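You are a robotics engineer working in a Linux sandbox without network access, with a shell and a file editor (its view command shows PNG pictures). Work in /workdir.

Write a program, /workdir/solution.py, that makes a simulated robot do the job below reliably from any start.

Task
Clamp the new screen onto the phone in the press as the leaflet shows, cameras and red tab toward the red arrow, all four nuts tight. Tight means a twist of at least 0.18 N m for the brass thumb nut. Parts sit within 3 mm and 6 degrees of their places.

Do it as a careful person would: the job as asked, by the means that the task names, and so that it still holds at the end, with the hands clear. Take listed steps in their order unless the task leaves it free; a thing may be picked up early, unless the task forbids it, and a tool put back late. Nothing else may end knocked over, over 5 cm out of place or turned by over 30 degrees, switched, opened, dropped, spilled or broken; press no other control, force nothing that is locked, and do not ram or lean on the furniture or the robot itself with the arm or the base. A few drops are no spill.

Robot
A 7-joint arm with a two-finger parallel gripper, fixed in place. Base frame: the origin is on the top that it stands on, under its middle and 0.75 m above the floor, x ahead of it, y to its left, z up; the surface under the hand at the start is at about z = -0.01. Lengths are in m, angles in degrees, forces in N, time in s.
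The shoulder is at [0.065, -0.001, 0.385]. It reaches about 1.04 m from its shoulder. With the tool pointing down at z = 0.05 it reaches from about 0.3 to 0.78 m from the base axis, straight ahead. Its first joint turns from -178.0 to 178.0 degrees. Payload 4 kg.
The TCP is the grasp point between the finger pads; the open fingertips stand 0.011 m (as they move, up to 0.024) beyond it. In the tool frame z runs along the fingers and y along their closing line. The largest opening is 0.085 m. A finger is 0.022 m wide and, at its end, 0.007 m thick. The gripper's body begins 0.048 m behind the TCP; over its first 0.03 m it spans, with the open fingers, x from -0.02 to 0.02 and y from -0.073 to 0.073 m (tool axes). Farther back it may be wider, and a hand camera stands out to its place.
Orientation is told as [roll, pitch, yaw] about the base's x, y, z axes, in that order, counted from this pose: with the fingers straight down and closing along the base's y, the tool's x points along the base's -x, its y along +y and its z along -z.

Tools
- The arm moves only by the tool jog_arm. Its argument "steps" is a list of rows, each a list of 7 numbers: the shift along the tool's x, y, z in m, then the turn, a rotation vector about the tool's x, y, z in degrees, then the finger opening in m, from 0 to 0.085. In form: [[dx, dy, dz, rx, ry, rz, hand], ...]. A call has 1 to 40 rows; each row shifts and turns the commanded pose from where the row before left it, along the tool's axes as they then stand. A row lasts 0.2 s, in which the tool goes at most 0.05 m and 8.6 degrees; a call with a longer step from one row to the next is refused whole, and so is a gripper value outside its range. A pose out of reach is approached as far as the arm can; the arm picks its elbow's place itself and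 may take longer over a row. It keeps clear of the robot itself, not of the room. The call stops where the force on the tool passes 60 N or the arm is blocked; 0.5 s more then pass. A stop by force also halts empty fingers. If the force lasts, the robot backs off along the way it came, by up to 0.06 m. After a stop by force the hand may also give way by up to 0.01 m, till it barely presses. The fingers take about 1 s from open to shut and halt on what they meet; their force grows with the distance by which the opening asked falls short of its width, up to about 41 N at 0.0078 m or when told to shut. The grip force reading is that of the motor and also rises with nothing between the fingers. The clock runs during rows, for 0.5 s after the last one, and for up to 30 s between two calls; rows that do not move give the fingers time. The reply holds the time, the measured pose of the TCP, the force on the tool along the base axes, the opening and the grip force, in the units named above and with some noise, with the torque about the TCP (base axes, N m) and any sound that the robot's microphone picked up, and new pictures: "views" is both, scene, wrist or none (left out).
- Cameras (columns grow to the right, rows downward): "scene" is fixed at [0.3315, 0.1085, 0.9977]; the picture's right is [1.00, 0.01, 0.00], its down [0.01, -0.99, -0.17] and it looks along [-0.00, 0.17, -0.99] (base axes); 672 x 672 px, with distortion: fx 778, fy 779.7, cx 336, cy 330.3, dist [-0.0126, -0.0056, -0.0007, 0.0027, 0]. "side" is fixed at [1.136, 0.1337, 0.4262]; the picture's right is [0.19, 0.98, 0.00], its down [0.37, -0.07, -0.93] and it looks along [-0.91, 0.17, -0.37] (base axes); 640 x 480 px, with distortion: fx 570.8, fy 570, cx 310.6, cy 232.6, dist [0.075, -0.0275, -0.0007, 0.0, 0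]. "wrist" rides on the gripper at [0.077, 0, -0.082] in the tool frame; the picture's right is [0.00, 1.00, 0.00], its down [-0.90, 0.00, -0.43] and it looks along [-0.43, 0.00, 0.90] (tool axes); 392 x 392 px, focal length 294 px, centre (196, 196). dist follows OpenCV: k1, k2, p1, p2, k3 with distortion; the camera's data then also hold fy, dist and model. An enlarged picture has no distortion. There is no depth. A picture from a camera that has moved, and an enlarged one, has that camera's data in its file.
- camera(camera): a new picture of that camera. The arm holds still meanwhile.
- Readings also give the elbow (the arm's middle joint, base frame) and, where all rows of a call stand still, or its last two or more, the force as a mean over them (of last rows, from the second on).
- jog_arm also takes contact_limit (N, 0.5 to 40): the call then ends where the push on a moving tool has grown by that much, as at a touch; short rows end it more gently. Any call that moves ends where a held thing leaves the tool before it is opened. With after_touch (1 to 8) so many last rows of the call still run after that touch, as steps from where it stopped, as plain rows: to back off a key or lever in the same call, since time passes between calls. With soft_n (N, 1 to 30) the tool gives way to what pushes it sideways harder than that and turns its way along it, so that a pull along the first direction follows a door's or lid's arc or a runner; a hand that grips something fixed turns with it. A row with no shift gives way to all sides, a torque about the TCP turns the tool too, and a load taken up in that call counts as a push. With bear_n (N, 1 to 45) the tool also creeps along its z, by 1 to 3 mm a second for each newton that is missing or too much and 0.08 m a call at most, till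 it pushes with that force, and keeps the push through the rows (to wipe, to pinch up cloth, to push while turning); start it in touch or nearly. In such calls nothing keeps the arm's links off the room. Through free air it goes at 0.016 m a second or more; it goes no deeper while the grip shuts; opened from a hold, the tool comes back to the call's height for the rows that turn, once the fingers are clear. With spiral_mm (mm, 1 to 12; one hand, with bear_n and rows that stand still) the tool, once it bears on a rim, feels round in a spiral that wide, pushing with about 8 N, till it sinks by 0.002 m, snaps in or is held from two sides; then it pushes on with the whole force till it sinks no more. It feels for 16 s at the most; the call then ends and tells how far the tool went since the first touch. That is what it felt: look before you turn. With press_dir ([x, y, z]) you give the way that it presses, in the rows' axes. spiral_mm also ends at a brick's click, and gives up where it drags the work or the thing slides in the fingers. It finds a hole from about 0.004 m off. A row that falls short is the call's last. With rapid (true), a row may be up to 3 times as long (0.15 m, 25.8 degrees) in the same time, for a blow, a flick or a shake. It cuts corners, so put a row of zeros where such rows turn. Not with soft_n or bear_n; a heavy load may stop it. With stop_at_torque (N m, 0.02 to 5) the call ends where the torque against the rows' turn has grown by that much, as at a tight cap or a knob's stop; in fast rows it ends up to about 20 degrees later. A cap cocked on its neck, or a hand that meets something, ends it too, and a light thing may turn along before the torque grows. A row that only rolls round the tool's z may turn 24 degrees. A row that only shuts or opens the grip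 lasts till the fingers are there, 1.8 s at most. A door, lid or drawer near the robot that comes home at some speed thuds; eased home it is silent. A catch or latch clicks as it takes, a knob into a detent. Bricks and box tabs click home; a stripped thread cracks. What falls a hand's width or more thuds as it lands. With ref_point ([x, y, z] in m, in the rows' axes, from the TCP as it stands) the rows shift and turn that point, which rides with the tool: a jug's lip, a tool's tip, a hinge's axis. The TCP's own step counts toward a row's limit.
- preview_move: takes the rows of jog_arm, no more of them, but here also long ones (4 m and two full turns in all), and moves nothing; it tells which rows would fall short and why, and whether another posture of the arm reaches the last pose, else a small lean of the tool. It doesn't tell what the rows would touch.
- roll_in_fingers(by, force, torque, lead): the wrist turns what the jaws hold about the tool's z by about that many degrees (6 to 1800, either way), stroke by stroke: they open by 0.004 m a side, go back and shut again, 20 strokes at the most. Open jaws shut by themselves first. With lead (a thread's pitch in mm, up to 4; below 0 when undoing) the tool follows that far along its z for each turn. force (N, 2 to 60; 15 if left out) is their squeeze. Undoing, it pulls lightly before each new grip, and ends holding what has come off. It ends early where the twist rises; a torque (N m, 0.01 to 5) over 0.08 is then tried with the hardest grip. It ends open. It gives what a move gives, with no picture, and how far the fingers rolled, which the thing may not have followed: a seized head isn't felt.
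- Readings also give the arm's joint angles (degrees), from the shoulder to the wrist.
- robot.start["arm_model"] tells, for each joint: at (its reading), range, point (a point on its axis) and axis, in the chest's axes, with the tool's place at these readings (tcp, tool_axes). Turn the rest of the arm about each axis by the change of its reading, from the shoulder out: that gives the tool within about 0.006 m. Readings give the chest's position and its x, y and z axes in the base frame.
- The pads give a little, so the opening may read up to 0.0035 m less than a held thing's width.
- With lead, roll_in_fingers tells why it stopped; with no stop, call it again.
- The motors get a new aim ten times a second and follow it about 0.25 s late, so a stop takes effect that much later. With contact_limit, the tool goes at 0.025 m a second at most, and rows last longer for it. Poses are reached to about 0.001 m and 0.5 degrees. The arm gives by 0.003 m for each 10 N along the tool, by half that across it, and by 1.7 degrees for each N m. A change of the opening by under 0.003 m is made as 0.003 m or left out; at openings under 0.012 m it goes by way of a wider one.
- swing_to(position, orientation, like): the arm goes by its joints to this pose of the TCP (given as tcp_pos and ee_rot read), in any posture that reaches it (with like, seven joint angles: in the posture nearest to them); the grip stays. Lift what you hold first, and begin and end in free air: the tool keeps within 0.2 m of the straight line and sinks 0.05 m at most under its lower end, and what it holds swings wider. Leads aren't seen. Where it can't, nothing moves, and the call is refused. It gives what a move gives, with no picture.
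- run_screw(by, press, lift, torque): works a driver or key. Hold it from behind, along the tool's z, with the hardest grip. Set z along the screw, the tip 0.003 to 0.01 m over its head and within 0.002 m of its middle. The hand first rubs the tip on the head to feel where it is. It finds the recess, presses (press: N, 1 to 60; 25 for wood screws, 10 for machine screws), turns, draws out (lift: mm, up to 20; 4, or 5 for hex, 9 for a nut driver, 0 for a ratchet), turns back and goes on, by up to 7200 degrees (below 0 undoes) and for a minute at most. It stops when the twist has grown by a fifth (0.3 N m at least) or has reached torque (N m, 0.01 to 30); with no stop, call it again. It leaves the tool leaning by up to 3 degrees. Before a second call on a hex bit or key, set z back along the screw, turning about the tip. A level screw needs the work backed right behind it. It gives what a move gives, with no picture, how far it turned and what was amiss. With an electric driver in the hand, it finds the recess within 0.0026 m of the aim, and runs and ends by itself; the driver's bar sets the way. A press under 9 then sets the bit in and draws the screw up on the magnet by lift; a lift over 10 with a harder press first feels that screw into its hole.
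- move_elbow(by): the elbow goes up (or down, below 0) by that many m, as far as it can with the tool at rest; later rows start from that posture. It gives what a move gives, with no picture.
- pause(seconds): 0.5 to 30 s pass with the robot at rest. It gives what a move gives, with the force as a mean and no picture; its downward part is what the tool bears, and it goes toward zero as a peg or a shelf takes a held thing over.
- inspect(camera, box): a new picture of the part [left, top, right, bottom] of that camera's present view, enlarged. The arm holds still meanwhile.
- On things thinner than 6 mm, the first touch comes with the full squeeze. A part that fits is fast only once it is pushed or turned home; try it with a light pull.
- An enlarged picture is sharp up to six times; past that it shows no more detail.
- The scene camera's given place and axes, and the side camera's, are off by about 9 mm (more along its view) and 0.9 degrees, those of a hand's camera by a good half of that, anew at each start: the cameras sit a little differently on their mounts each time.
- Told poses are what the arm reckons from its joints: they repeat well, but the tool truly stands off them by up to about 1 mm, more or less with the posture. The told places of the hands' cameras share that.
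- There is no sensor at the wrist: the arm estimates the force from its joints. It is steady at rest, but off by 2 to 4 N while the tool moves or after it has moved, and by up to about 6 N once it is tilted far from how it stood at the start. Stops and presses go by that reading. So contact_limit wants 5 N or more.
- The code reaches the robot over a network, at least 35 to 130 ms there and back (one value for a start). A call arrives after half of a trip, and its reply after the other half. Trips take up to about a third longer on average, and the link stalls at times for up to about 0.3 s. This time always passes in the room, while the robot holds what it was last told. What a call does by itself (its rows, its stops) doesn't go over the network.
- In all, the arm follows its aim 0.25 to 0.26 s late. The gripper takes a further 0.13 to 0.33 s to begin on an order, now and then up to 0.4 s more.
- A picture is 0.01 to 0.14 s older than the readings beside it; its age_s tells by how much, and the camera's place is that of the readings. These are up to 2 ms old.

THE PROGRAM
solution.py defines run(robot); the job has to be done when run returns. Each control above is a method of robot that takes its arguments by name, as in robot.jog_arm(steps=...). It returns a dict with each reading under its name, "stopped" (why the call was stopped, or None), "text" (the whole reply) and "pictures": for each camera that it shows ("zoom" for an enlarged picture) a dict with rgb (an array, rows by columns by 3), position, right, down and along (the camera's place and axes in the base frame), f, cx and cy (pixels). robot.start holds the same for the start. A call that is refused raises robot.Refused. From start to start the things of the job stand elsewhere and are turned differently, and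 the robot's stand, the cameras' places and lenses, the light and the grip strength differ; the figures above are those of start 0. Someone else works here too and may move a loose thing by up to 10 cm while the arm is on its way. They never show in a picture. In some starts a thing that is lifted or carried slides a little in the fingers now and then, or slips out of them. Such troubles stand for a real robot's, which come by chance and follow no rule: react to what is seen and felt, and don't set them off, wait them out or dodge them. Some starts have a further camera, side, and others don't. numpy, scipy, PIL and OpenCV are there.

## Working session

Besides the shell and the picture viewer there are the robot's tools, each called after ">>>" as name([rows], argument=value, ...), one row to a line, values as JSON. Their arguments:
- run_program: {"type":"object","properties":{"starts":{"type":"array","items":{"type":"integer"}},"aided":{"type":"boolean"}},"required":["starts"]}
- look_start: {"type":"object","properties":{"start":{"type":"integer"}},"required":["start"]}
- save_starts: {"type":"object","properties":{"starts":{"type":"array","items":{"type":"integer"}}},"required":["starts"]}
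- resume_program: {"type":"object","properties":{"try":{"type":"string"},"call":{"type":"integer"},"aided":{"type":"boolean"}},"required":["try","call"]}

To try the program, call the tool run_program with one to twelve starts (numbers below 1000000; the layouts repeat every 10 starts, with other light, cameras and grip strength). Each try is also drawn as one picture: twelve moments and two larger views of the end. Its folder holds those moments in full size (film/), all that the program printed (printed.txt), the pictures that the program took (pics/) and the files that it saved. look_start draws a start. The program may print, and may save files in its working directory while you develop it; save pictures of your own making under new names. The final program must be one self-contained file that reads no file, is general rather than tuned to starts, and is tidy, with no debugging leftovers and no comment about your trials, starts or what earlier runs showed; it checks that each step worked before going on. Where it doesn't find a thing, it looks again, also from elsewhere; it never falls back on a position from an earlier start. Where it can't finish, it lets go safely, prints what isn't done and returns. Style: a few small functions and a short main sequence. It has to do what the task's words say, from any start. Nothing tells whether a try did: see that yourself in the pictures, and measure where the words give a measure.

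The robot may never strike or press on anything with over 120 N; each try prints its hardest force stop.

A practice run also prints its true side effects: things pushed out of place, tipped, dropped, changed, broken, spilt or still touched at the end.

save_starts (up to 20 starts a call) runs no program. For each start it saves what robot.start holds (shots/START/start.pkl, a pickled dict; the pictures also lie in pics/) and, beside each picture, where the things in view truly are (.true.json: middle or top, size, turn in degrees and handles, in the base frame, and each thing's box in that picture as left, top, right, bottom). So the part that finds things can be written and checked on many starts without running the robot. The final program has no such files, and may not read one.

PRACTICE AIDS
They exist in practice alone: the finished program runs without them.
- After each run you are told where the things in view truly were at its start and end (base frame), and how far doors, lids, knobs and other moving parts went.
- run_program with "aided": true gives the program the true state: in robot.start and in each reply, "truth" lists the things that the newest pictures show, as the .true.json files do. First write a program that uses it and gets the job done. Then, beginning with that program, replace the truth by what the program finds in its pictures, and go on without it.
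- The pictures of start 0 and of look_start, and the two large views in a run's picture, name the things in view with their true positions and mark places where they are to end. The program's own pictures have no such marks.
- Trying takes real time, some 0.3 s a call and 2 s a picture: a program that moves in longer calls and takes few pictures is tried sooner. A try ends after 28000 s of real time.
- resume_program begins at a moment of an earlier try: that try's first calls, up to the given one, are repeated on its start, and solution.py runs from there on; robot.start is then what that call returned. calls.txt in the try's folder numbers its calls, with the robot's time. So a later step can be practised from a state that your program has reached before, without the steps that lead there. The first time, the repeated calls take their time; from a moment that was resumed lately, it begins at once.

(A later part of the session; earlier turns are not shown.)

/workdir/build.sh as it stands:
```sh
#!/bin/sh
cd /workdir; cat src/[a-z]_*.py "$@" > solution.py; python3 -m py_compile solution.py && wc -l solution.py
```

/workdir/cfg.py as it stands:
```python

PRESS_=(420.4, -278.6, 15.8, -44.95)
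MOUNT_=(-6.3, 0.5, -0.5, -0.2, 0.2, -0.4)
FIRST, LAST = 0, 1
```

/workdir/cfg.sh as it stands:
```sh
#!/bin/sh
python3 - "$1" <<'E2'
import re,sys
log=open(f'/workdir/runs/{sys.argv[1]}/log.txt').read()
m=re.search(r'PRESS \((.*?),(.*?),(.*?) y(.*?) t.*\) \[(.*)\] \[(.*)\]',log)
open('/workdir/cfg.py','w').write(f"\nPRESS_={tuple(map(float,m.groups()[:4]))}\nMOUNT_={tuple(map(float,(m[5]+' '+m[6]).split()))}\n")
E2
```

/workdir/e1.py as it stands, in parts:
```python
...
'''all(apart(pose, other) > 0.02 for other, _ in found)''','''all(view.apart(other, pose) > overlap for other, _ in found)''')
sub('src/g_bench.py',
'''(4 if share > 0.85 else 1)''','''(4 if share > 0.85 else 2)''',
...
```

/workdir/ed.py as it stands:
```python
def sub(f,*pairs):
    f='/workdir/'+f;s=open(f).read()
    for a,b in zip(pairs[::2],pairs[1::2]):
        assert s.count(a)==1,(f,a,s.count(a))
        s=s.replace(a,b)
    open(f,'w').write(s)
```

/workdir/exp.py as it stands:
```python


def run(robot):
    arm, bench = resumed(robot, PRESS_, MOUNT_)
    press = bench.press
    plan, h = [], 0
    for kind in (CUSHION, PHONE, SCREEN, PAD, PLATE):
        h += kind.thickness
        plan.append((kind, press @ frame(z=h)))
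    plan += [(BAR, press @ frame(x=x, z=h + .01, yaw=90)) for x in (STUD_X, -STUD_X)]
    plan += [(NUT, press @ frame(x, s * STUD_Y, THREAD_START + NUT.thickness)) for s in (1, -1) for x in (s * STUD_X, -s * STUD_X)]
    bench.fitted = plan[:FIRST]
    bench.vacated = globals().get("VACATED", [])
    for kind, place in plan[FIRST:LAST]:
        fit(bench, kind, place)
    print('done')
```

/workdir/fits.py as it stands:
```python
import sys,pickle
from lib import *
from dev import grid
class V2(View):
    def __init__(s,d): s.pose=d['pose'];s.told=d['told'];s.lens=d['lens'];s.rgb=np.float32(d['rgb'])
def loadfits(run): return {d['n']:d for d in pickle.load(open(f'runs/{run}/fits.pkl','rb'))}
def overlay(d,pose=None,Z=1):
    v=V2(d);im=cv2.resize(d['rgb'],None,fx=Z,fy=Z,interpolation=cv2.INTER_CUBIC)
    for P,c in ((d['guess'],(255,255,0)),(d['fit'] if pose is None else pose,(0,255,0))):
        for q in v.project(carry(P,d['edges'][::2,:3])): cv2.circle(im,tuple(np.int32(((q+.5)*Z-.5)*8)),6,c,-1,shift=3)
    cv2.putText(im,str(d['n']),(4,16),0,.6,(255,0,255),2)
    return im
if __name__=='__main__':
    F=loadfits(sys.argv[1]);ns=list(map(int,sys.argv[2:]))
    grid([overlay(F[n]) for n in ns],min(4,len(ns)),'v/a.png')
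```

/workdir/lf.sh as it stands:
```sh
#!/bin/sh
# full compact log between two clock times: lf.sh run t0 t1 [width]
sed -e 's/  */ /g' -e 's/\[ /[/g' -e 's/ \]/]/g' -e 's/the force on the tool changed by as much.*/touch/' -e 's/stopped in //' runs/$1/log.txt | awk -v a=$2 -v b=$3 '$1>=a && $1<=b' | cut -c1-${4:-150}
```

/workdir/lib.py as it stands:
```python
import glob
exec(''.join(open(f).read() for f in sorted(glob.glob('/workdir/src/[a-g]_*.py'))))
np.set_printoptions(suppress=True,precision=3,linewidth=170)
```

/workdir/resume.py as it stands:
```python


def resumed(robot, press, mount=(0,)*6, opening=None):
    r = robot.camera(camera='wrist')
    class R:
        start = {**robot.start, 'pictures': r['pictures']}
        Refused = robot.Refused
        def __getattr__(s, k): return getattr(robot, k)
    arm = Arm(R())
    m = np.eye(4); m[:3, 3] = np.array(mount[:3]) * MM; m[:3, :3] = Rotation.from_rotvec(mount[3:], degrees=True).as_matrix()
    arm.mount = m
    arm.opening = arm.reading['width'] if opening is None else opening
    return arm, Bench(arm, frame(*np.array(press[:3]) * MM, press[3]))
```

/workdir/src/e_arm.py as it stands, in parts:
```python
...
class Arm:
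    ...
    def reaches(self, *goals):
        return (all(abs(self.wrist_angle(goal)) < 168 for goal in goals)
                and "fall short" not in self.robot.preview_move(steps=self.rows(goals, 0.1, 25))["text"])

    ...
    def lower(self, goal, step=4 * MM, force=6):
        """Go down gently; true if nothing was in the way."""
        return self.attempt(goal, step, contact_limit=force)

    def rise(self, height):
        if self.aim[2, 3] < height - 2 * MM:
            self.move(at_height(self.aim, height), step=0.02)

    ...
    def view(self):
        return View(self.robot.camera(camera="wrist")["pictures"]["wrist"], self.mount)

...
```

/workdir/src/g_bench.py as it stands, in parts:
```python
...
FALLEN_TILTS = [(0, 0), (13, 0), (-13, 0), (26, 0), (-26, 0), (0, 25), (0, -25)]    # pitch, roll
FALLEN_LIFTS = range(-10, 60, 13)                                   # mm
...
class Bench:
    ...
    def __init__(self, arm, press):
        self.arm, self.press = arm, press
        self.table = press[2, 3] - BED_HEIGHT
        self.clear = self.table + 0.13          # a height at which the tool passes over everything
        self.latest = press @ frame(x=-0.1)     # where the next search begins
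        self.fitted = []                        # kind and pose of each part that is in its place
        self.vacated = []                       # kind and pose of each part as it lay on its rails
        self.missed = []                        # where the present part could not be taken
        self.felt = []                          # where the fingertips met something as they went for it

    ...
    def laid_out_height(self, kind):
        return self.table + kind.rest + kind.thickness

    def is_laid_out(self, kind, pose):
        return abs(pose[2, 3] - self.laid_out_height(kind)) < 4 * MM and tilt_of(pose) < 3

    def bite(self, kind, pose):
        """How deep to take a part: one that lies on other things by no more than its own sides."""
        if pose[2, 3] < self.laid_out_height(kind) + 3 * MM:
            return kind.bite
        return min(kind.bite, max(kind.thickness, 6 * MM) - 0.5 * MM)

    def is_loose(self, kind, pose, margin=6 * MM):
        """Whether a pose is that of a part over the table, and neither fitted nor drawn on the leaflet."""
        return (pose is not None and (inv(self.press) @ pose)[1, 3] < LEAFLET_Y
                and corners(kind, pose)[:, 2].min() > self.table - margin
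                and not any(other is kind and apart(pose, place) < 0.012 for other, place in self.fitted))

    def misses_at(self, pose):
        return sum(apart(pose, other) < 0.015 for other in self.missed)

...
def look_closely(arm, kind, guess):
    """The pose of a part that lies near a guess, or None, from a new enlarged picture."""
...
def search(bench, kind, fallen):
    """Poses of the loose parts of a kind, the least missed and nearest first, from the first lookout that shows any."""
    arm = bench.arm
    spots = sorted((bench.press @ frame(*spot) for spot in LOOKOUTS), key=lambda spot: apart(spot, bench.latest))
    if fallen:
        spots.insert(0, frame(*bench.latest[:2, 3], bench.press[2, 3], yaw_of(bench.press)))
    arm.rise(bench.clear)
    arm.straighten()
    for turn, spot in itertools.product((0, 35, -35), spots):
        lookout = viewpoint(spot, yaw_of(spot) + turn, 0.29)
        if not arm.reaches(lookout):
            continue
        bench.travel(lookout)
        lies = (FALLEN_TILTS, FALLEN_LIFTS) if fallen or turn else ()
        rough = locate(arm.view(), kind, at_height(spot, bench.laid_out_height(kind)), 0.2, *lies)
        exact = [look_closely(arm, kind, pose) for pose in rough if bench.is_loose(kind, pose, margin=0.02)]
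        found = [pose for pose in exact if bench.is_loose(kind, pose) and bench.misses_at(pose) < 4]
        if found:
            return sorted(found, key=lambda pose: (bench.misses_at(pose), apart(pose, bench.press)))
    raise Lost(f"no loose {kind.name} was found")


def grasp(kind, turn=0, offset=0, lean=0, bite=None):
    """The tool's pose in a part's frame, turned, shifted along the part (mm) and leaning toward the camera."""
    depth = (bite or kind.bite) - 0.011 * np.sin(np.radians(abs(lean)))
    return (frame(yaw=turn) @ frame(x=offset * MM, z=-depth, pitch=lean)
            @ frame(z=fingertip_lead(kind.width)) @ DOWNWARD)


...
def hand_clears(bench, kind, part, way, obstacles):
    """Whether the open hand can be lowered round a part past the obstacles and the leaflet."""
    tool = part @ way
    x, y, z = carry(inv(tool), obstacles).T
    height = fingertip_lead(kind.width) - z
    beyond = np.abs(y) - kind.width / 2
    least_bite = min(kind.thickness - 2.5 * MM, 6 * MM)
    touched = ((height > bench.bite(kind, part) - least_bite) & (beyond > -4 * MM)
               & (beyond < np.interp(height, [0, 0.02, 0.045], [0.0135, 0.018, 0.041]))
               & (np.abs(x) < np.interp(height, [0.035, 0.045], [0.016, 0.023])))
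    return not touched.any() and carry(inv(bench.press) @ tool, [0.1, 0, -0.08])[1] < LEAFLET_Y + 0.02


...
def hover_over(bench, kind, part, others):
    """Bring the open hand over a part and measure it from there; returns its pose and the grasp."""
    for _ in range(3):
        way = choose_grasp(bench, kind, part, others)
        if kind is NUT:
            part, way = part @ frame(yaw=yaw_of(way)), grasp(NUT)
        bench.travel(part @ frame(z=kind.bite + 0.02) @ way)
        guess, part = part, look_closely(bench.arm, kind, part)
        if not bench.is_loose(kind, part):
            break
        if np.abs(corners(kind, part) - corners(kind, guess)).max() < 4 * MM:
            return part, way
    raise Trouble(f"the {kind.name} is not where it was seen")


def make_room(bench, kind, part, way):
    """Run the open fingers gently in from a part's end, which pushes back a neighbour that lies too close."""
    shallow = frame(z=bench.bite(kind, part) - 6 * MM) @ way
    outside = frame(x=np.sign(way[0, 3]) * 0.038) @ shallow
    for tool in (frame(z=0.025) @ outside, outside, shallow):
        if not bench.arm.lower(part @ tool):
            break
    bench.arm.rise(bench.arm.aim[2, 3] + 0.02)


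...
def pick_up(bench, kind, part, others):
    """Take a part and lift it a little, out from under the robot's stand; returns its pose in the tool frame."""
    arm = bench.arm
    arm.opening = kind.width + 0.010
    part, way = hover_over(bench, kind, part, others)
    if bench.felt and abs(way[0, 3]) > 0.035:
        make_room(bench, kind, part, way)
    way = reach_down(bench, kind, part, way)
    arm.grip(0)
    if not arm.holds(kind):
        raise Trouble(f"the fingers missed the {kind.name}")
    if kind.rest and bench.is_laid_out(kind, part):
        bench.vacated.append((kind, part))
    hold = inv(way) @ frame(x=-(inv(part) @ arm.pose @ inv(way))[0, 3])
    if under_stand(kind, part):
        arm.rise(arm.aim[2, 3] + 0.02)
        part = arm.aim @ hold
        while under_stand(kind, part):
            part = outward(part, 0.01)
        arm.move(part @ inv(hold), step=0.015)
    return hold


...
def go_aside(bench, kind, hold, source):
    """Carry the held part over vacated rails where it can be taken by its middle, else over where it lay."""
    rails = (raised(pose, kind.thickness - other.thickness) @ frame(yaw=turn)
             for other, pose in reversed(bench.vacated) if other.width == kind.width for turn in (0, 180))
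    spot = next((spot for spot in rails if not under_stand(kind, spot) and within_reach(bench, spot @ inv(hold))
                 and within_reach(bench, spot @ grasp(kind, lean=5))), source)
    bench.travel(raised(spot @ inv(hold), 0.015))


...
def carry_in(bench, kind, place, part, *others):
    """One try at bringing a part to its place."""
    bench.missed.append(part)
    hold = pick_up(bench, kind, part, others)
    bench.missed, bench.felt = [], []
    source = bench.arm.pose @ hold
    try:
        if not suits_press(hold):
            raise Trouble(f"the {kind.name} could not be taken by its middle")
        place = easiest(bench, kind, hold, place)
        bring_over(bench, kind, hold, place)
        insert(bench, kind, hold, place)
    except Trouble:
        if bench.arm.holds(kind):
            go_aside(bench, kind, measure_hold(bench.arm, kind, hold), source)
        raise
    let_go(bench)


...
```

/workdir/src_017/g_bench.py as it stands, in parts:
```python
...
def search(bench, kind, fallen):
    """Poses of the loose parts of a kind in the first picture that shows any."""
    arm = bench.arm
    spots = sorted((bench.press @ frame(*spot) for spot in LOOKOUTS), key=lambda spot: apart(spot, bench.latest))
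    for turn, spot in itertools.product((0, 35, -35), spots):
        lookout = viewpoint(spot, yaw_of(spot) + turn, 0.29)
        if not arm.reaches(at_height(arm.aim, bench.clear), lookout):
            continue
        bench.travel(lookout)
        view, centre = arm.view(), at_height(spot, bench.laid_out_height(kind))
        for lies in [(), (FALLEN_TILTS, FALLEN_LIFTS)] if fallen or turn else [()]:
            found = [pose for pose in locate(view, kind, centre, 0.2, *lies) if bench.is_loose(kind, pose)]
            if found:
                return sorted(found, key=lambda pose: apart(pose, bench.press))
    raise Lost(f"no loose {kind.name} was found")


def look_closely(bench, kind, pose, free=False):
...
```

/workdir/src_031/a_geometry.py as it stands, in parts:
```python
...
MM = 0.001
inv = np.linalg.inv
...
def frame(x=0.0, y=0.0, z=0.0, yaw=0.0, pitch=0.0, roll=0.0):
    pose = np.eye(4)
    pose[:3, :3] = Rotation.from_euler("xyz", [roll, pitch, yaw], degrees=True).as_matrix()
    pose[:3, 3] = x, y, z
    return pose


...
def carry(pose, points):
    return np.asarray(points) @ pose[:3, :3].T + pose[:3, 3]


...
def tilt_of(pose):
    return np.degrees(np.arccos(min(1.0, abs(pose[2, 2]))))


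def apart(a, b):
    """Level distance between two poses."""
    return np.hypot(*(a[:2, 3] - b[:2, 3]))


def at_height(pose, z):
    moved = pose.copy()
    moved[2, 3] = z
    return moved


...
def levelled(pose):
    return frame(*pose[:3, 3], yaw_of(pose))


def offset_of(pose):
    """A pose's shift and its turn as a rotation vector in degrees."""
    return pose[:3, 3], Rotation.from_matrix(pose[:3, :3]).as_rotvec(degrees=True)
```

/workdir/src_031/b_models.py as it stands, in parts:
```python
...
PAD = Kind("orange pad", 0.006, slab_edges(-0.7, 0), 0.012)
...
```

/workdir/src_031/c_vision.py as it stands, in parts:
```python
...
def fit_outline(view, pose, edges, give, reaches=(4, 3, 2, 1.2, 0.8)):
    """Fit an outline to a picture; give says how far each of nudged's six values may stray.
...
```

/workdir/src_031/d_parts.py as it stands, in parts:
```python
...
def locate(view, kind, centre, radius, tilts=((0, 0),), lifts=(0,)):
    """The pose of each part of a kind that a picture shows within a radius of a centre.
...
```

```bash
cd /workdir && python3 - <<'E'
from ed import sub
sub('src/g_bench.py',
'''    for tool in (frame(z=0.025) @ outside, outside, shallow):
        if not bench.arm.lower(part @ tool):
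            break
    bench.arm.rise(bench.arm.aim[2, 3] + 0.02)
''','''    path = [part @ tool for tool in (frame(z=0.025) @ outside, outside, shallow)]
    if bench.arm.reaches(*path) and not all(map(bench.arm.lower, path)):
        bench.arm.rise(path[0][2, 3])
''',
'''    touched = ((height > bench.bite(kind, part) - least_bite) & (beyond > -4 * MM)
''','''    touched = ((carry(inv(part), obstacles)[:, 2] > -least_bite) & (height > 0) & (beyond > -4 * MM)
''',
'''    if kind.rest and bench.is_laid_out(kind, part):
        bench.vacated.append((kind, part))
''','''    if kind.rest and bench.is_laid_out(kind, part):
        bench.vacated.setdefault(kind, part)
''',
'''self.vacated = []                       # kind and pose of each part as it lay on its rails''',
'''self.vacated = {}                       # for each kind, the pose in which it first lay on its rails''',
'''reversed(bench.vacated)''','''reversed(bench.vacated.items())''')
sub('exp.py','"VACATED", []','"VACATED", {}')
E
grep -m1 PICKED runs/031_start49/log.txt; grep PICKED runs/031_start46/log.txt;  grep PICKED runs/031_start40/log.txt
echo 'VACATED={CUSHION: frame(0.319,-0.068,0.0155,-32)}' >> cfg.py
./build.sh resume.py cfg.py exp.py debug.py
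```

```text
  55.9 PICKED black cushion (318.3,-67.3,15.4 y-31.30 t0.22) hold [-0.3 -0.   7.5] [0. 0. 0.]
  60.2 PICKED black cushion (118.8,430.7,5.5 y8.70 t0.14) hold [ 0.1 -0.   7.5] [0. 0. 0.]
  83.1 PICKED phone (132.8,340.0,7.1 y8.90 t0.30) hold [-0.4 -0.   6.5] [0. 0. 0.]
 133.1 PICKED phone (246.4,349.2,25.3 y-0.20 t25.30) hold [-0.3 -0.   6.5] [0. 0. 0.]
 159.6 PICKED new screen (157.2,270.7,21.8 y9.00 t0.22) hold [ 0.4 -0.   9.5] [0. 0. 0.]
 193.9 PICKED orange pad (565.3,229.7,6.9 y7.90 t0.41) hold [-0.6 -0.   7.5] [0. 0. 0.]
  58.3 PICKED black cushion (134.9,414.3,5.4 y178.80 t0.30) hold [ 0.  -0.   7.5] [  0.  -0. 180.]
 106.6 PICKED black cushion (216.0,348.7,12.0 y0.20 t0.10) hold [ 0.  -0.   7.5] [0. 0. 0.]
 140.1 PICKED phone (132.5,321.9,7.1 y-1.10 t0.10) hold [ 0.3 -0.   6.5] [0. 0. 0.]
 186.3 PICKED phone (160.1,333.0,6.8 y-0.20 t0.10) hold [-0.2 -0.  13. ] [0. 0. 0.]
 217.7 PICKED new screen (145.2,260.4,22.7 y-1.07 t0.10) hold [-19.1  -0.   17.2] [-0. 15.  0.]
 262.8 PICKED new screen (158.1,290.7,2.3 y6.80 t0.00) hold [-0.4 -0.  17.7] [0. 0. 0.]
 299.4 PICKED orange pad (580.3,198.8,7.4 y8.80 t0.36) hold [ 0.2 -0.   7.5] [0. 0. 0.]
1166 solution.py
```

>>> resume_program(try="031_start49", call=40)

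```text
start 49: the program ran to its end; ended at 196 s after 64 calls; force stops 0; side effects: none; picture: runs/034_start49/film.png
truly, at the start (base frame, m): black rubber cushion middle [0.319, -0.068, 0.013], turned -32.0 degrees; screenless phone middle [0.27, -0.146, 0.014], turned -32.0 degrees; new screen middle [0.224, -0.221, 0.012], turned -32.0 degrees; orange silicone pad middle [0.439, -0.5, 0.013], turned -60.0 degrees; pressure plate middle [0.515, -0.457, 0.015], turned -60.0 degrees; red clamp bar middle [0.584, -0.417, 0.015], turned -60.0 degrees; red clamp bar middle [0.631, -0.39, 0.015], turned -60.0 degrees; brass thumb nut middle [0.473, -0.184, 0.008], turned 97.0 degrees; brass thumb nut middle [0.305, -0.314, 0.008], turned 154.0 degrees; brass thumb nut middle [0.354, -0.34, 0.008], turned 27.0 degrees; brass thumb nut middle [0.33, -0.411, 0.008], turned -62.0 degrees; yellow scrap dish middle [-0.125, -0.45, 0.018], turned 45.0 degrees
truly, at the end (base frame, m): black rubber cushion middle [0.421, -0.279, 0.019], turned -45.0 degrees; screenless phone middle [0.27, -0.146, 0.014], turned -32.0 degrees; new screen middle [0.224, -0.221, 0.012], turned -32.0 degrees; orange silicone pad middle [0.439, -0.5, 0.013], turned -60.0 degrees; pressure plate middle [0.515, -0.457, 0.015], turned -60.0 degrees; red clamp bar middle [0.584, -0.417, 0.015], turned -60.0 degrees; red clamp bar middle [0.631, -0.39, 0.015], turned -60.0 degrees; brass thumb nut middle [0.473, -0.184, 0.008], turned 97.0 degrees; brass thumb nut middle [0.305, -0.314, 0.008], turned 154.0 degrees; brass thumb nut middle [0.354, -0.34, 0.008], turned 27.0 degrees; brass thumb nut middle [0.33, -0.411, 0.008], turned -62.0 degrees; grey phone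 mat middle [0.271, -0.144, 0.005], turned -32.0 degrees; grey press parts mat middle [0.529, -0.449, 0.005], turned -60.0 degrees; screen press leaflet middle [0.642, -0.131, 0.133], turned -47.0 degrees; wall charger middle [0.699, -0.569, 0.011], turned -45.0 degrees; return label middle [0.766, -0.506, 0.053], turned -45.0 degrees
done
```

```bash
cd /workdir && ./cfg.sh 031_start46; echo 'FIRST, LAST = 3, 5
VACATED={CUSHION: frame(0.1188,0.4307,0.0055,8.7), PHONE: frame(0.1328,0.340,0.0071,8.9), PAD: frame(0.5653,0.2297,0.0069,7.9)}' >> cfg.py
./build.sh resume.py cfg.py exp.py debug.py;  grep -E " (30[2-6])\.[0-9]" runs/031_start40/calls.txt | cut -c1-120; echo;  grep -E " (23[89]|24[01])\.[0-9]" runs/031_start41/calls.txt | cut -c1-120; echo; grep -E " (26[0-3])\.[0-9]" runs/031_start43/calls.txt | cut -c1-120
```

```text
1166 solution.py
185 302.4 s jog_arm
186 303.8 s jog_arm
187 305.0 s jog_arm
188 305.2 s preview_move

150 238.4 s jog_arm
151 239.1 s jog_arm
152 240.3 s jog_arm
153 241.3 s jog_arm
154 241.3 s inspect

153 260.1 s jog_arm
154 261.4 s jog_arm
155 262.6 s jog_arm
156 263.6 s jog_arm
157 263.8 s inspect
```

>>> resume_program(try="031_start46", call=138)

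```text
start 46: the program crashed; ended at 819 s after 132 calls; force stops 0; side effects: none; picture: runs/035_start46/film.png
truly, at the start (base frame, m): black rubber cushion middle [0.12, 0.431, 0.003], turned 9.0 degrees; screenless phone middle [0.134, 0.34, 0.004], turned 9.0 degrees; new screen middle [0.147, 0.253, 0.002], turned 9.0 degrees; orange silicone pad middle [0.566, 0.229, 0.003], turned 8.0 degrees; pressure plate middle [0.554, 0.316, 0.005], turned 8.0 degrees; red clamp bar middle [0.543, 0.396, 0.005], turned 8.0 degrees; red clamp bar middle [0.536, 0.449, 0.005], turned 8.0 degrees; brass thumb nut middle [0.301, 0.151, -0.002], turned 125.0 degrees; brass thumb nut middle [0.411, 0.457, -0.002], turned -74.0 degrees; brass thumb nut middle [0.326, 0.222, -0.002], turned -63.0 degrees; brass thumb nut middle [0.419, 0.199, -0.002], turned 46.0 degrees; screen press leaflet middle [0.332, 0.615, 0.123], turned -2.0 degrees; grey phone mat middle [0.134, 0.342, -0.005], turned 9.0 degrees; grey press parts mat middle [0.552, 0.332, -0.005], turned 8.0 degrees
truly, at the end (base frame, m): black rubber cushion middle [0.345, 0.35, 0.009], turned 0.0 degrees; screenless phone middle [0.345, 0.35, 0.015], turned 0.0 degrees; new screen middle [0.345, 0.35, 0.02], turned 0.0 degrees; orange silicone pad middle [0.546, 0.256, 0.003], turned 8.0 degrees; pressure plate middle [0.554, 0.316, 0.005], turned 8.0 degrees; red clamp bar middle [0.543, 0.396, 0.005], turned 8.0 degrees; red clamp bar middle [0.536, 0.449, 0.005], turned 8.0 degrees; brass thumb nut middle [0.301, 0.151, -0.002], turned 125.0 degrees; brass thumb nut middle [0.411, 0.457, -0.002], turned -74.0 degrees; brass thumb nut middle [0.326, 0.222, -0.002], turned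 -63.0 degrees; brass thumb nut middle [0.419, 0.199, -0.002], turned 46.0 degrees; grey phone mat middle [0.134, 0.342, -0.005], turned 9.0 degrees; screen press leaflet middle [0.332, 0.615, 0.123], turned -2.0 degrees
truly, parts that move: teal mailer left inner wall turns from 90 (shut) to 0 (open) degrees: 0 at the start, 0 to 0 on the way, 0 at the end
Traceback (most recent call last):
  File "solution.py", line 1162, in run
    try: real(robot)
         ~~~~^^^^^^^
  File "solution.py", line 1106, in run
    fit(bench, kind, place)
    ~~~^^^^^^^^^^^^^^^^^^^^
  File "solution.py", line 968, in fit
    parts = [astray] if known else search(bench, kind, fallen=attempt > 0)
                                   ~~~~~~^^^^^^^^^^^^^^^^^^^^^^^^^^^^^^^^^
  File "solution.py", line 1125, in g
    try: r = f(*a, **k)
             ~^^^^^^^^^
  File "solution.py", line 742, in search
    raise Lost(f"no loose {kind.name} was found")
<run_path>.Lost: no loose orange pad was found
```

```bash
cd /workdir && ./lf.sh 035_start46 190 460 170 | grep -v -E "fit .*share|mv \(.*True|!! pick_up|NOT IN" | head -50
```

```text
 211.2 FOUND orange pad (545.6,256.6,6.1 y8.19 t0.00)
 218.0 mv L (545.1,256.7,11.0 y8.05 t0.00) False [0.5 0.1 -15.3] [0.1 0.1 -0.2] [22 61 -9 83 14 36 -30] [-0.3 -2.1 1.8] 0.0685 row 3: touch
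 218.0 !! carry_in the fingers met something on the way to the orange pad
 221.7 FOUND orange pad (546.4,257.3,11.7 y8.06 t2.98)
 262.5 mv L (579.3,263.1,23.3 y8.09 t25.00) False [-2.5 -0.2 -6.3] [-0.1 0. -0.] [20 84 -12 29 5 91 -17] [0.5 -1.4 1.5] 0.0685 row 5: touch
 262.5 !! carry_in the fingers met something on the way to the orange pad
 266.4 FOUND orange pad (545.6,256.8,10.4 y8.19 t3.49)
 307.4 mv L (630.2,269.0,52.6 y8.05 t10.00) True [0.1 -0.4 -0.6] [-0.1 0.2 -0.2] [19 74 -13 44 10 72 -20] [1.5 -0.2 -0.3] 0.0685 
 309.4 mv L (630.2,269.0,27.6 y8.05 t10.00) True [0.2 -0.6 -0.3] [-0.1 0.2 -0.2] [20 76 -12 43 10 70 -20] [1.5 -1.4 0.9] 0.0685 
 312.0 mv L (592.6,263.7,27.6 y8.05 t10.00) True [0.4 0.2 -1.] [-0. 0.3 -0.1] [19 71 -12 57 10 61 -22] [2.1 -0.4 3.7] 0.0685 
 312.0 !! ROOM
 314.6 mv L (592.6,263.7,19.1 y8.05 t10.00) False [-1.3 -0.6 -9.1] [-0. 0.2 -0.2] [19 71 -12 57 10 62 -22] [0.7 -0.8 1.7] 0.0685 row 5: touch
 317.1 grip 0 0.0 28.0
 317.1 !! carry_in the fingers missed the orange pad
 318.5 grip 0.01 0.0099 0.0
 322.2 FOUND orange pad (545.8,256.9,10.8 y8.16 t3.20)
 363.7 mv L (635.7,270.6,49.5 y8.09 t10.00) True [-0.8 0.5 0.6] [-0.2 -0.1 -0.] [20 75 -10 41 7 73 -18] [0. -1.3 0.1] 0.068 
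 365.8 mv L (635.7,270.6,24.5 y8.09 t10.00) True [-0.1 0.3 -0.3] [-0.1 0. -0.] [20 77 -10 40 7 71 -18] [1.3 -0.7 1.7] 0.068 
 367.5 mv L (598.0,265.3,24.5 y8.09 t10.00) False [24. -0.2 -6.3] [0.4 0.2 0.1] [20 75 -10 46 7 67 -19] [0.3 -1.9 3.9] 0.068 row 6: touch
 368.4 !! ROOM
 371.3 mv L (598.0,265.3,22.4 y8.09 t10.00) False [-0.4 -0.4 -6.2] [-0.2 -0.3 0.1] [20 72 -9 54 7 64 -20] [-0.3 -1.4 1.2] 0.068 row 5: touch
 371.3 !! carry_in the fingers met something on the way to the orange pad
```

```bash
cd /workdir && ./lf.sh 035_start46 200 365 170 | grep -E "fit .*share|FOUND" | cut -c1-120| head -40
```

```text
 211.2 fit 1 (546.3,257.0,6.2 y8.15 t0.00) d [0. -0.5 0.5] [-0. -0. -1.] share 0.98
 211.2 fit 2 (545.6,256.6,6.1 y8.19 t0.00) d [-0.7 -0.3 -0.1] [-0. -0. 0.] share 0.99
 211.2 FOUND orange pad (545.6,256.6,6.1 y8.19 t0.00)
 215.7 fit 3 (545.1,256.7,6.1 y8.05 t0.01) d [-0.5 0.2 0.] [-0. 0. -0.1] share 0.98
 221.7 fit 4 (546.8,257.8,12.4 y7.97 t3.52) d [-1.3 -0.5 3.7] [-0.3 -3.5 -1.2] share 0.98
 221.7 fit 5 (546.1,257.2,12.5 y8.11 t0.00) d [-0.8 -0.4 0.1] [0. -0. 0.1] share 0.74
 221.7 fit 6 (546.4,257.3,11.7 y8.06 t2.98) d [-0.6 -0.4 -0.6] [0.3 0.5 0.1] share 0.95
 221.7 FOUND orange pad (546.4,257.3,11.7 y8.06 t2.98)
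 255.3 fit 7 (547.0,257.8,9.6 y8.05 t0.00) d [0.7 0.5 -2.1] [0. -0. -0.] share 0.74
 255.3 fit 8 (550.4,258.3,9.4 y8.04 t0.44) d [4. 0.5 -2.6] [0.1 2.6 -0.] share 0.96
 259.6 fit 9 (551.3,259.1,9.0 y8.09 t0.02) d [1. 0.6 -0.4] [0. -0. 0.] share 0.95
 266.4 fit 10 (546.1,257.3,11.2 y8.16 t3.89) d [-1.7 -0. 2.5] [-0.5 -3.9 -1.] share 0.98
 266.4 fit 11 (545.5,256.9,11.1 y8.10 t0.00) d [-0.6 -0.3 -0.1] [0. -0. -0.1] share 0.74
 266.4 fit 12 (545.6,256.8,10.4 y8.19 t3.49) d [-0.6 -0.4 -0.8] [0.3 0.4 0.] share 0.97
 266.4 FOUND orange pad (545.6,256.8,10.4 y8.19 t3.49)
 300.2 fit 13 (547.6,258.0,9.8 y8.03 t0.00) d [2.2 0.8 -0.6] [-0. -0. -0.2] share 0.97
 304.7 fit 14 (544.7,256.9,6.0 y8.05 t0.00) d [-3. -0.6 -3.8] [-0. 0. 0.] share 0.98
 322.2 fit 15 (546.1,257.4,11.6 y8.20 t3.88) d [-1.9 -0.5 2.9] [-0.6 -3.8 -1.] share 0.96
 322.2 fit 17 (545.6,256.9,11.5 y8.10 t0.00) d [-0.6 -0.4 -0.1] [0. -0. -0.1] share 0.75
 322.2 fit 18 (545.8,256.9,10.8 y8.16 t3.20) d [-0.5 -0.4 -0.7] [0.5 0.6 -0.] share 0.96
 322.2 FOUND orange pad (545.8,256.9,10.8 y8.16 t3.20)
 356.0 fit 19 (547.8,257.8,9.9 y8.04 t0.00) d [2.2 0.6 -1.] [-0. 0. -0.1] share 0.97
 360.7 fit 20 (550.1,258.4,9.4 y8.09 t0.01) d [2.4 0.3 -0.5] [0. -0. 0.] share 0.97
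```

```bash
cd /workdir && python3 fits.py 035_start46 2 6 9 14
```

```text
(no output)
```

View /workdir/v/a.png

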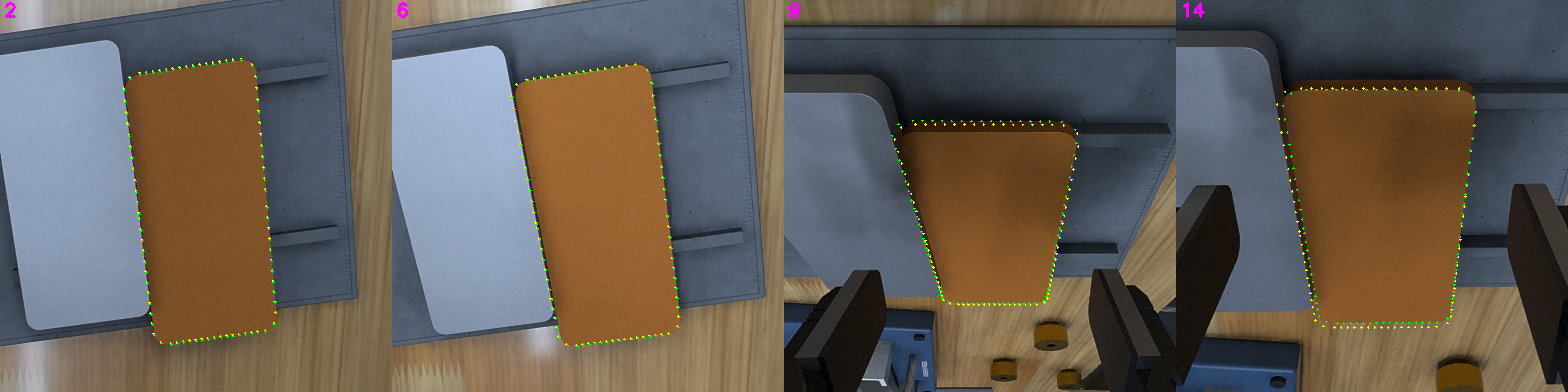

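```bash
cd /workdir && cat > t41.py <<'E'
from fits import *
import glob,sys
from multiprocessing import Pool
def kindof(d):
    e=d['edges']
    if len(e)!=len(PAD.edges): return None
    if abs(e[0,2]+.0007)<1e-6 and e[0,5]==0: return 'pad'
    if abs(e[0,2]+.001)<1e-6: return 'plate'
    if abs(e[0,5]-.003)<1e-6: return 'cush'
def job(run):
    out=[]
    for n,d in loadfits(run).items():
        k=kindof(d)
        if k not in('pad','plate'): continue
        v=V2(d);e=d['edges']
        p0,s0=fit_outline(v,d['fit'],e,d['give'])
        if s0<.85: continue
        row=[run,n,k,d['give'][0]==3,d['lens'][0,0]>300,s0]
        for w in ((4.5,5.3) if k=='pad' else (8,9)):
            f=e[::2].copy();f[:,5]=w*MM
            p1,s1=fit_outline(v,d['fit'],np.vstack([e,f]),d['give'])
            row+=[s1,*(offset_of(inv(p0)@p1)[0]*1e3)]
        out.append(row)
    return out
runs=[r.split('/')[1] for r in sorted(glob.glob('runs/029_*'))]
R=sum(Pool(4).map(job,runs),[])
for k in('pad','plate'):
  for held in (False,True):
    for zoom in (False,True):
        A=np.array([r[5:] for r in R if r[2:5]==[k,held,zoom]])
        if len(A): print(k,'held' if held else 'lying','zoom' if zoom else 'wide',len(A),'\n mean',A.mean(0),'\n min ',A.min(0),'\n max ',A.max(0))
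E
nproc; time python3 t41.py
```

```text
2
pad lying wide 10 
 mean [ 0.999  0.931 -0.001 -0.001 -0.027  0.915 -0.001 -0.001 -0.024] 
 min  [ 0.994  0.902 -0.008 -0.031 -0.068  0.898 -0.007 -0.029 -0.046] 
 max  [ 1.     0.992  0.006  0.042  0.001  0.967  0.006  0.031 -0.001]
pad lying zoom 20 
 mean [ 0.968  0.927 -0.03  -0.001 -0.037  0.929 -0.028 -0.002 -0.033] 
 min  [ 0.896  0.85  -0.414 -0.029 -0.437  0.85  -0.462 -0.031 -0.48 ] 
 max  [1.    0.967 0.022 0.003 0.027 0.984 0.061 0.003 0.061]
pad held zoom 13 
 mean [ 0.879  0.823 -0.004 -0.001 -0.003  0.826 -0.006 -0.001 -0.002] 
 min  [ 0.86   0.797 -0.033 -0.01  -0.012  0.801 -0.032 -0.011 -0.012] 
 max  [0.921 0.874 0.026 0.005 0.009 0.874 0.021 0.005 0.007]
plate lying wide 10 
 mean [ 1.     1.     0.     0.002 -0.01   1.     0.     0.002 -0.01 ] 
 min  [ 1.     1.    -0.012 -0.007 -0.049  1.    -0.012 -0.007 -0.049] 
 max  [1.    1.    0.007 0.024 0.033 1.    0.006 0.026 0.033]
plate lying zoom 19 
 mean [ 0.963  0.902 -0.019 -0.018 -0.036  0.902 -0.018 -0.018 -0.035] 
 min  [ 0.854  0.793 -0.053 -0.191 -0.241  0.801 -0.051 -0.191 -0.242] 
 max  [1.    0.955 0.025 0.002 0.013 0.967 0.024 0.003 0.012]
plate held zoom 20 
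 mean [ 0.935  0.877  0.005 -0.001  0.008  0.895  0.005 -0.001  0.009] 
 min  [ 0.866  0.774 -0.028 -0.005 -0.011  0.78  -0.037 -0.006 -0.014] 
 max  [0.976 0.927 0.032 0.003 0.028 0.955 0.041 0.006 0.027]
real	0m4.372s
user	0m7.944s
sys	0m0.469s
```

```bash
cd /workdir && python3 - <<'E'
from ed import sub
sub('src/g_bench.py',
'''        lies = (FALLEN_TILTS, FALLEN_LIFTS) if fallen or turn else ()
        rough = locate(arm.view(), kind, at_height(spot, bench.laid_out_height(kind)), 0.2, *lies)
        exact = [look_closely(arm, kind, pose) for pose in rough if bench.is_loose(kind, pose, margin=0.02)]
        found = [pose for pose in exact if bench.is_loose(kind, pose) and bench.misses_at(pose) < 4]
        if found:
            return sorted(found, key=lambda pose: (bench.misses_at(pose), apart(pose, bench.press)))
''','''        view, centre = arm.view(), at_height(spot, bench.laid_out_height(kind))
        for lies in [(), (FALLEN_TILTS, FALLEN_LIFTS)][:2 if fallen or turn else 1]:
            exact = [look_closely(arm, kind, pose) for pose in locate(view, kind, centre, 0.2, *lies)
                     if bench.is_loose(kind, pose, margin=0.02)]
            found = [pose for pose in exact if bench.is_loose(kind, pose) and bench.misses_at(pose) < 5]
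            if found:
                return sorted(found, key=lambda pose: (bench.misses_at(pose), apart(pose, bench.press)))
''',
'''        """How deep to take a part: one that lies on other things by no more than its own sides."""
''','''        """How deep to take a part: one that lies on other things by its own sides only, deeper after a miss."""
''',
'''max(kind.thickness, 6 * MM) - 0.5 * MM)''','''max(kind.thickness, 6 * MM) + (2.5 * self.misses_at(pose) - 0.5) * MM)''',
'''    bench.missed.append(part)
    hold = pick_up(bench, kind, part, others)
''','''    try:
        hold = pick_up(bench, kind, part, others)
    finally:
        bench.missed.append(part)
''')
E
grep -n "missed" src/g_bench.py; ./build.sh resume.py cfg.py exp.py debug.py
```

```text
25:        self.missed = []                        # where the present part could not be taken
50:        return sum(apart(pose, other) < 0.015 for other in self.missed)
87:    """Poses of the loose parts of a kind, the least missed and nearest first, from the first lookout that shows any."""
202:        raise Trouble(f"the fingers missed the {kind.name}")
301:        bench.missed.append(part)
302:    bench.missed, bench.felt = [], []
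1169 solution.py
```

>>> resume_program(try="031_start46", call=138)

```text
start 46: the program crashed; ended at 699 s after 127 calls; force stops 0; side effects: none; picture: runs/036_start46/film.png
truly, at the start (base frame, m): black rubber cushion middle [0.12, 0.431, 0.003], turned 9.0 degrees; screenless phone middle [0.134, 0.34, 0.004], turned 9.0 degrees; new screen middle [0.147, 0.253, 0.002], turned 9.0 degrees; orange silicone pad middle [0.566, 0.229, 0.003], turned 8.0 degrees; pressure plate middle [0.554, 0.316, 0.005], turned 8.0 degrees; red clamp bar middle [0.543, 0.396, 0.005], turned 8.0 degrees; red clamp bar middle [0.536, 0.449, 0.005], turned 8.0 degrees; brass thumb nut middle [0.301, 0.151, -0.002], turned 125.0 degrees; brass thumb nut middle [0.411, 0.457, -0.002], turned -74.0 degrees; brass thumb nut middle [0.326, 0.222, -0.002], turned -63.0 degrees; brass thumb nut middle [0.419, 0.199, -0.002], turned 46.0 degrees; screen press leaflet middle [0.332, 0.615, 0.123], turned -2.0 degrees; grey phone mat middle [0.134, 0.342, -0.005], turned 9.0 degrees; grey press parts mat middle [0.552, 0.332, -0.005], turned 8.0 degrees
truly, at the end (base frame, m): black rubber cushion middle [0.345, 0.35, 0.009], turned 0.0 degrees; screenless phone middle [0.345, 0.35, 0.015], turned 0.0 degrees; new screen middle [0.345, 0.35, 0.02], turned 0.0 degrees; orange silicone pad middle [0.547, 0.256, 0.003], turned 8.0 degrees; pressure plate middle [0.571, 0.322, 0.005], turned 12.0 degrees; red clamp bar middle [0.543, 0.396, 0.005], turned 8.0 degrees; red clamp bar middle [0.536, 0.449, 0.005], turned 8.0 degrees; brass thumb nut middle [0.301, 0.151, -0.002], turned 125.0 degrees; brass thumb nut middle [0.411, 0.457, -0.002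], turned -74.0 degrees; brass thumb nut middle [0.326, 0.222, -0.002], turned -63.0 degrees; brass thumb nut middle [0.419, 0.199, -0.002], turned 46.0 degrees; grey phone mat middle [0.134, 0.342, -0.005], turned 9.0 degrees; screen press leaflet middle [0.332, 0.615, 0.123], turned -2.0 degrees
Traceback (most recent call last):
  File "solution.py", line 1165, in run
    try: real(robot)
         ~~~~^^^^^^^
  File "solution.py", line 1109, in run
    fit(bench, kind, place)
    ~~~^^^^^^^^^^^^^^^^^^^^
  File "solution.py", line 971, in fit
    parts = [astray] if known else search(bench, kind, fallen=attempt > 0)
                                   ~~~~~~^^^^^^^^^^^^^^^^^^^^^^^^^^^^^^^^^
  File "solution.py", line 1128, in g
    try: r = f(*a, **k)
             ~^^^^^^^^^
  File "solution.py", line 743, in search
    raise Lost(f"no loose {kind.name} was found")
<run_path>.Lost: no loose orange pad was found
```

```bash
cd /workdir && ./lf.sh 036_start46 190 420 170 | grep -v -E "fit .*share|mv \(.*True|!! pick_up|NOT IN" | head -50
```

```text
 210.9 FOUND orange pad (545.7,256.6,6.1 y8.21 t0.00)
 217.7 mv L (545.2,256.8,11.0 y8.04 t0.00) False [0.9 -0.5 -15.3] [0.3 0.1 -0.4] [22 61 -9 83 14 36 -30] [1.8 -1. 2.3] 0.0685 row 4: touch
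 217.7 !! carry_in the fingers met something on the way to the orange pad
 221.4 FOUND orange pad (546.2,257.5,11.3 y8.08 t2.88)
 233.2 mv L (630.3,269.0,50.0 y8.02 t10.00) True [0.2 0.3 -0.3] [0. -0. 0.1] [20 74 -12 43 9 72 -19] [1.8 -1.3 0.7] 0.0685 
 235.2 mv L (630.3,269.0,25.0 y8.02 t10.00) True [-0.3 -0.1 -0.8] [0.1 0. 0.] [20 76 -11 43 9 70 -19] [0.7 -1.1 3.7] 0.0685 
 236.8 mv L (592.7,263.7,25.0 y8.02 t10.00) False [28.6 0. -6.4] [0.6 0.2 0.3] [19 75 -11 47 9 67 -20] [0.8 -0.9 4.1] 0.0685 row 5: touch
 237.8 !! ROOM
 240.6 mv L (592.7,263.7,16.4 y8.02 t10.00) False [-0.7 -0.3 -12.2] [-0.3 -0. 0.1] [20 71 -11 56 9 62 -22] [0.7 -0.6 0.4] 0.0685 row 4: touch
 240.6 !! carry_in the fingers met something on the way to the orange pad
 244.3 FOUND orange pad (545.6,257.0,10.4 y8.18 t3.16)
 255.8 mv L (470.6,247.0,48.1 y8.03 t0.00) True [0. 0.4 0.9] [0.2 -0.1 -0.2] [25 53 -7 99 13 27 -34] [1.1 0.1 -0.3] 0.0685 
 257.8 mv L (470.6,247.0,23.1 y8.03 t0.00) True [0.4 0.2 0.6] [0.2 -0.1 -0.2] [26 56 -7 99 13 24 -34] [2.2 0.9 0.7] 0.0685 
 260.4 mv L (508.2,252.3,23.1 y8.03 t0.00) True [-0.2 0. 0.8] [0.2 -0.2 -0.3] [24 59 -8 91 13 30 -31] [-0.6 -0.7 0.9] 0.0685 
 260.4 !! ROOM
 262.9 mv L (508.2,252.3,16.1 y8.03 t0.00) False [0.2 -0.2 -10.4] [0.1 0.2 -0.2] [24 58 -7 91 13 30 -31] [0.1 -1.5 0.3] 0.0685 row 4: touch
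 262.9 !! carry_in the fingers met something on the way to the orange pad
 266.6 FOUND orange pad (545.8,256.7,6.0 y8.55 t0.00)
 266.6 !! carry_in the orange pad is out of reach
 268.6 FOUND orange pad (545.7,256.6,5.9 y8.57 t0.00)
 268.6 !! carry_in the orange pad is out of reach
```

```bash
cd /workdir && python3 - <<'E'
from ed import sub
sub('src/g_bench.py',
'''< 4 * MM and tilt_of(pose) < 3''','''< 7 * MM and tilt_of(pose) < 5''',
'''its pose and the grasp."""
''','''its pose and the grasp."""
    if bench.is_laid_out(kind, part):
        part = at_height(levelled(part), bench.laid_out_height(kind))
''',
'''    shallow = frame(z=bench.bite(kind, part) - 6 * MM) @ way
    outside = frame(x=np.sign(way[0, 3]) * 0.038) @ shallow
    path = [part @ tool for tool in (frame(z=0.025) @ outside, outside, shallow)]
    if bench.arm.reaches(*path) and not all(map(bench.arm.lower, path)):
        bench.arm.rise(path[0][2, 3])
''','''    arm, lift = bench.arm, bench.bite(kind, part) - 6 * MM
    path = [part @ frame(x=np.sign(way[0, 3]) * x, z=lift + z) @ way for x, z in ((0.04, 0.025), (0.04, 0), (-0.005, 0))]
    if arm.reaches(*path) and not all(arm.lower(tool, force=11) for tool in path):
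        arm.rise(path[0][2, 3])
''')
E
./build.sh resume.py cfg.py exp.py debug.py
```

```text
1170 solution.py
```

>>> resume_program(try="031_start46", call=138)

```text
start 46: the program ran to its end; ended at 301 s after 92 calls; force stops 0; side effects: none; picture: runs/037_start46/film.png
truly, at the start (base frame, m): black rubber cushion middle [0.12, 0.431, 0.003], turned 9.0 degrees; screenless phone middle [0.134, 0.34, 0.004], turned 9.0 degrees; new screen middle [0.147, 0.253, 0.002], turned 9.0 degrees; orange silicone pad middle [0.566, 0.229, 0.003], turned 8.0 degrees; pressure plate middle [0.554, 0.316, 0.005], turned 8.0 degrees; red clamp bar middle [0.543, 0.396, 0.005], turned 8.0 degrees; red clamp bar middle [0.536, 0.449, 0.005], turned 8.0 degrees; brass thumb nut middle [0.301, 0.151, -0.002], turned 125.0 degrees; brass thumb nut middle [0.411, 0.457, -0.002], turned -74.0 degrees; brass thumb nut middle [0.326, 0.222, -0.002], turned -63.0 degrees; brass thumb nut middle [0.419, 0.199, -0.002], turned 46.0 degrees; screen press leaflet middle [0.332, 0.615, 0.123], turned -2.0 degrees; grey phone mat middle [0.134, 0.342, -0.005], turned 9.0 degrees; grey press parts mat middle [0.552, 0.332, -0.005], turned 8.0 degrees
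truly, at the end (base frame, m): black rubber cushion middle [0.345, 0.35, 0.009], turned 0.0 degrees; screenless phone middle [0.345, 0.35, 0.014], turned 0.0 degrees; new screen middle [0.345, 0.35, 0.019], turned 0.0 degrees; orange silicone pad middle [0.345, 0.35, 0.024], turned 0.0 degrees; pressure plate middle [0.345, 0.35, 0.032], turned 0.0 degrees; red clamp bar middle [0.543, 0.396, 0.005], turned 8.0 degrees; red clamp bar middle [0.536, 0.449, 0.005], turned 8.0 degrees; brass thumb nut middle [0.301, 0.151, -0.002], turned 125.0 degrees; brass thumb nut middle [0.411, 0.457, -0.002], turned -74.0 degrees; brass thumb nut middle [0.326, 0.222, -0.002], turned -63.0 degrees; brass thumb nut middle [0.419, 0.199, -0.002], turned 46.0 degrees; grey press parts mat middle [0.552, 0.332, -0.005], turned 8.0 degrees; grey phone mat middle [0.134, 0.342, -0.005], turned 9.0 degrees; screen press leaflet middle [0.332, 0.615, 0.123], turned -2.0 degrees; wall charger middle [0.747, 0.342, 0.001], turned 0.0 degrees; return label middle [0.75, 0.434, 0.043], turned 0.0 degrees
done
```

```bash
cd /workdir && ./lf.sh 037_start46 190 420 170 | grep -v -E "fit .*share|mv \(.*True|!! pick_up|NOT IN" | head -40
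```

```text
 211.0 FOUND orange pad (545.6,256.6,6.0 y8.19 t0.00)
 217.8 mv L (545.1,256.7,10.9 y8.04 t0.00) False [0.2 0. -15.6] [-0. -0.1 -0.2] [22 61 -9 83 14 36 -30] [0.9 -1.1 2.5] 0.0685 row 3: touch
 217.8 !! carry_in the fingers met something on the way to the orange pad
 221.4 FOUND orange pad (546.2,257.4,11.4 y8.08 t2.96)
 230.6 mv L (468.6,246.5,43.8 y8.04 t0.00) True [0.2 0.5 0.] [0.1 -0. -0.2] [25 54 -7 100 14 26 -34] [1.1 -0.4 -0.4] 0.0685 
 232.6 mv L (468.6,246.5,18.8 y8.04 t0.00) True [-0.4 0.1 0.6] [0.1 -0. -0.2] [26 57 -7 99 14 24 -35] [1.1 -0.5 0.4] 0.0685 
 235.6 mv L (513.2,252.7,18.8 y8.04 t0.00) True [1. 0.3 0.1] [0.2 -0. -0.2] [23 59 -8 90 14 30 -31] [-1.1 -0.8 1.7] 0.0685 
 235.6 !! ROOM
 238.2 mv L (508.2,252.0,14.3 y8.04 t0.00) True [0.4 0.3 0.3] [0.1 -0. -0.2] [24 60 -8 91 13 29 -32] [0.3 -1. 0.9] 0.0685 
 240.9 grip 0 0.0556 34.6
 240.9 PICKED orange pad (547.8,258.0,9.8 y8.10 t0.22) hold [39.8 -0. 7.5] [0. 0. 0.]
 240.9 HOLD [37.2 -0.1 10.8] [-0. 0.4 -0.1] at (545.3,257.8,6.4 y8.20 t0.55)
 245.6 !! ASIDE
 245.6 !! carry_in the orange pad could not be taken by its middle
 247.6 mv L (528.4,224.6,-10.3 y7.74 t0.45) False [-0.6 0.2 -30.4] [-0.1 -0.1 0.1] [20 59 -8 89 14 32 -29] [-1. -0.4 1.1] 0.0556 row 7: touch
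 248.8 grip 0.06559999999999999 0.0657 0.0
 252.5 FOUND orange pad (565.5,229.7,5.7 y7.88 t0.00)
 259.6 mv L (565.0,229.2,11.1 y7.83 t0.00) True [0.1 -0.2 -0.] [-0.1 -0.1 0.] [19 63 -8 81 13 36 -26] [0.9 0.7 0.7] 0.0685 
 262.3 grip 0 0.0556 34.8
 262.3 PICKED orange pad (565.0,229.6,7.2 y7.80 t0.20) hold [-0.4 -0. 7.5] [0. 0. 0.]
 266.9 HOLD [0.4 0.2 8.3] [-0. -0.4 -0.1] at (345.6,349.5,52.4 y-0.01 t0.49)
 270.9 mv L (343.8,350.8,33.5 y0.05 t0.39) False [0.2 -0.7 -7.1] [-0.2 -0.1 0.1] [49 52 -2 105 6 22 -57] [1.6 -0.4 1.8] 0.0556 row 7: touch
 270.9 HOLD [0.6 0.4 8.4] [-0. -0.4 -0.1] at (344.6,351.1,32.2 y-0.02 t0.21)
 270.9 INSERTED orange pad
 273.0 grip 0.06559999999999999 0.0664 0.0
 275.4 INPLACE orange pad [-0.2 0.4 0.2] [0. 0. 0.]
 278.0 FOUND pressure plate (574.6,324.9,8.6 y13.82 t0.00)
 285.3 mv L (574.5,325.1,15.2 y13.76 t0.00) True [0.7 -0.3 -0.8] [-0.1 0.1 0.1] [29 67 -5 68 7 45 -23] [0.7 0.4 1.4] 0.0692 
 288.0 grip 0 0.058 34.4
 288.0 PICKED pressure plate (574.5,325.3,11.5 y13.80 t0.20) hold [-0.7 -0. 8.] [0. 0. 0.]
 292.2 HOLD [-0.7 -0.2 9.2] [-0. -0.4 -0.] at (343.8,350.7,56.3 y0.33 t0.60)
 295.8 mv L (344.9,350.4,44.4 y0.11 t0.40) True [0.2 0.2 -1.5] [-0. -0.1 0.] [50 51 0 105 2 22 -52] [0.8 -0.3 4.1] 0.058 
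 295.8 HOLD [-1.3 0.3 9.1] [0. -0.3 -0.1] at (343.9,349.9,36.8 y0.17 t0.04)
 295.8 INSERTED pressure plate
 298.3 grip 0.068 0.0685 0.1
 300.7 INPLACE pressure plate [-0.1 -0.8 -0.3] [0. 0. 0.]
 300.7 END
```

```bash
cd /workdir && ./cfg.sh 031_start40; echo 'FIRST, LAST = 3, 7
VACATED={CUSHION: frame(0.1349,0.4143,0.0054,178.8), PHONE: frame(0.1325,0.3219,0.0071,-1.1), PAD: frame(0.5803,0.1988,0.0074,8.8)}' >> cfg.py
./build.sh resume.py cfg.py exp.py debug.py
```

```text
1170 solution.py
```

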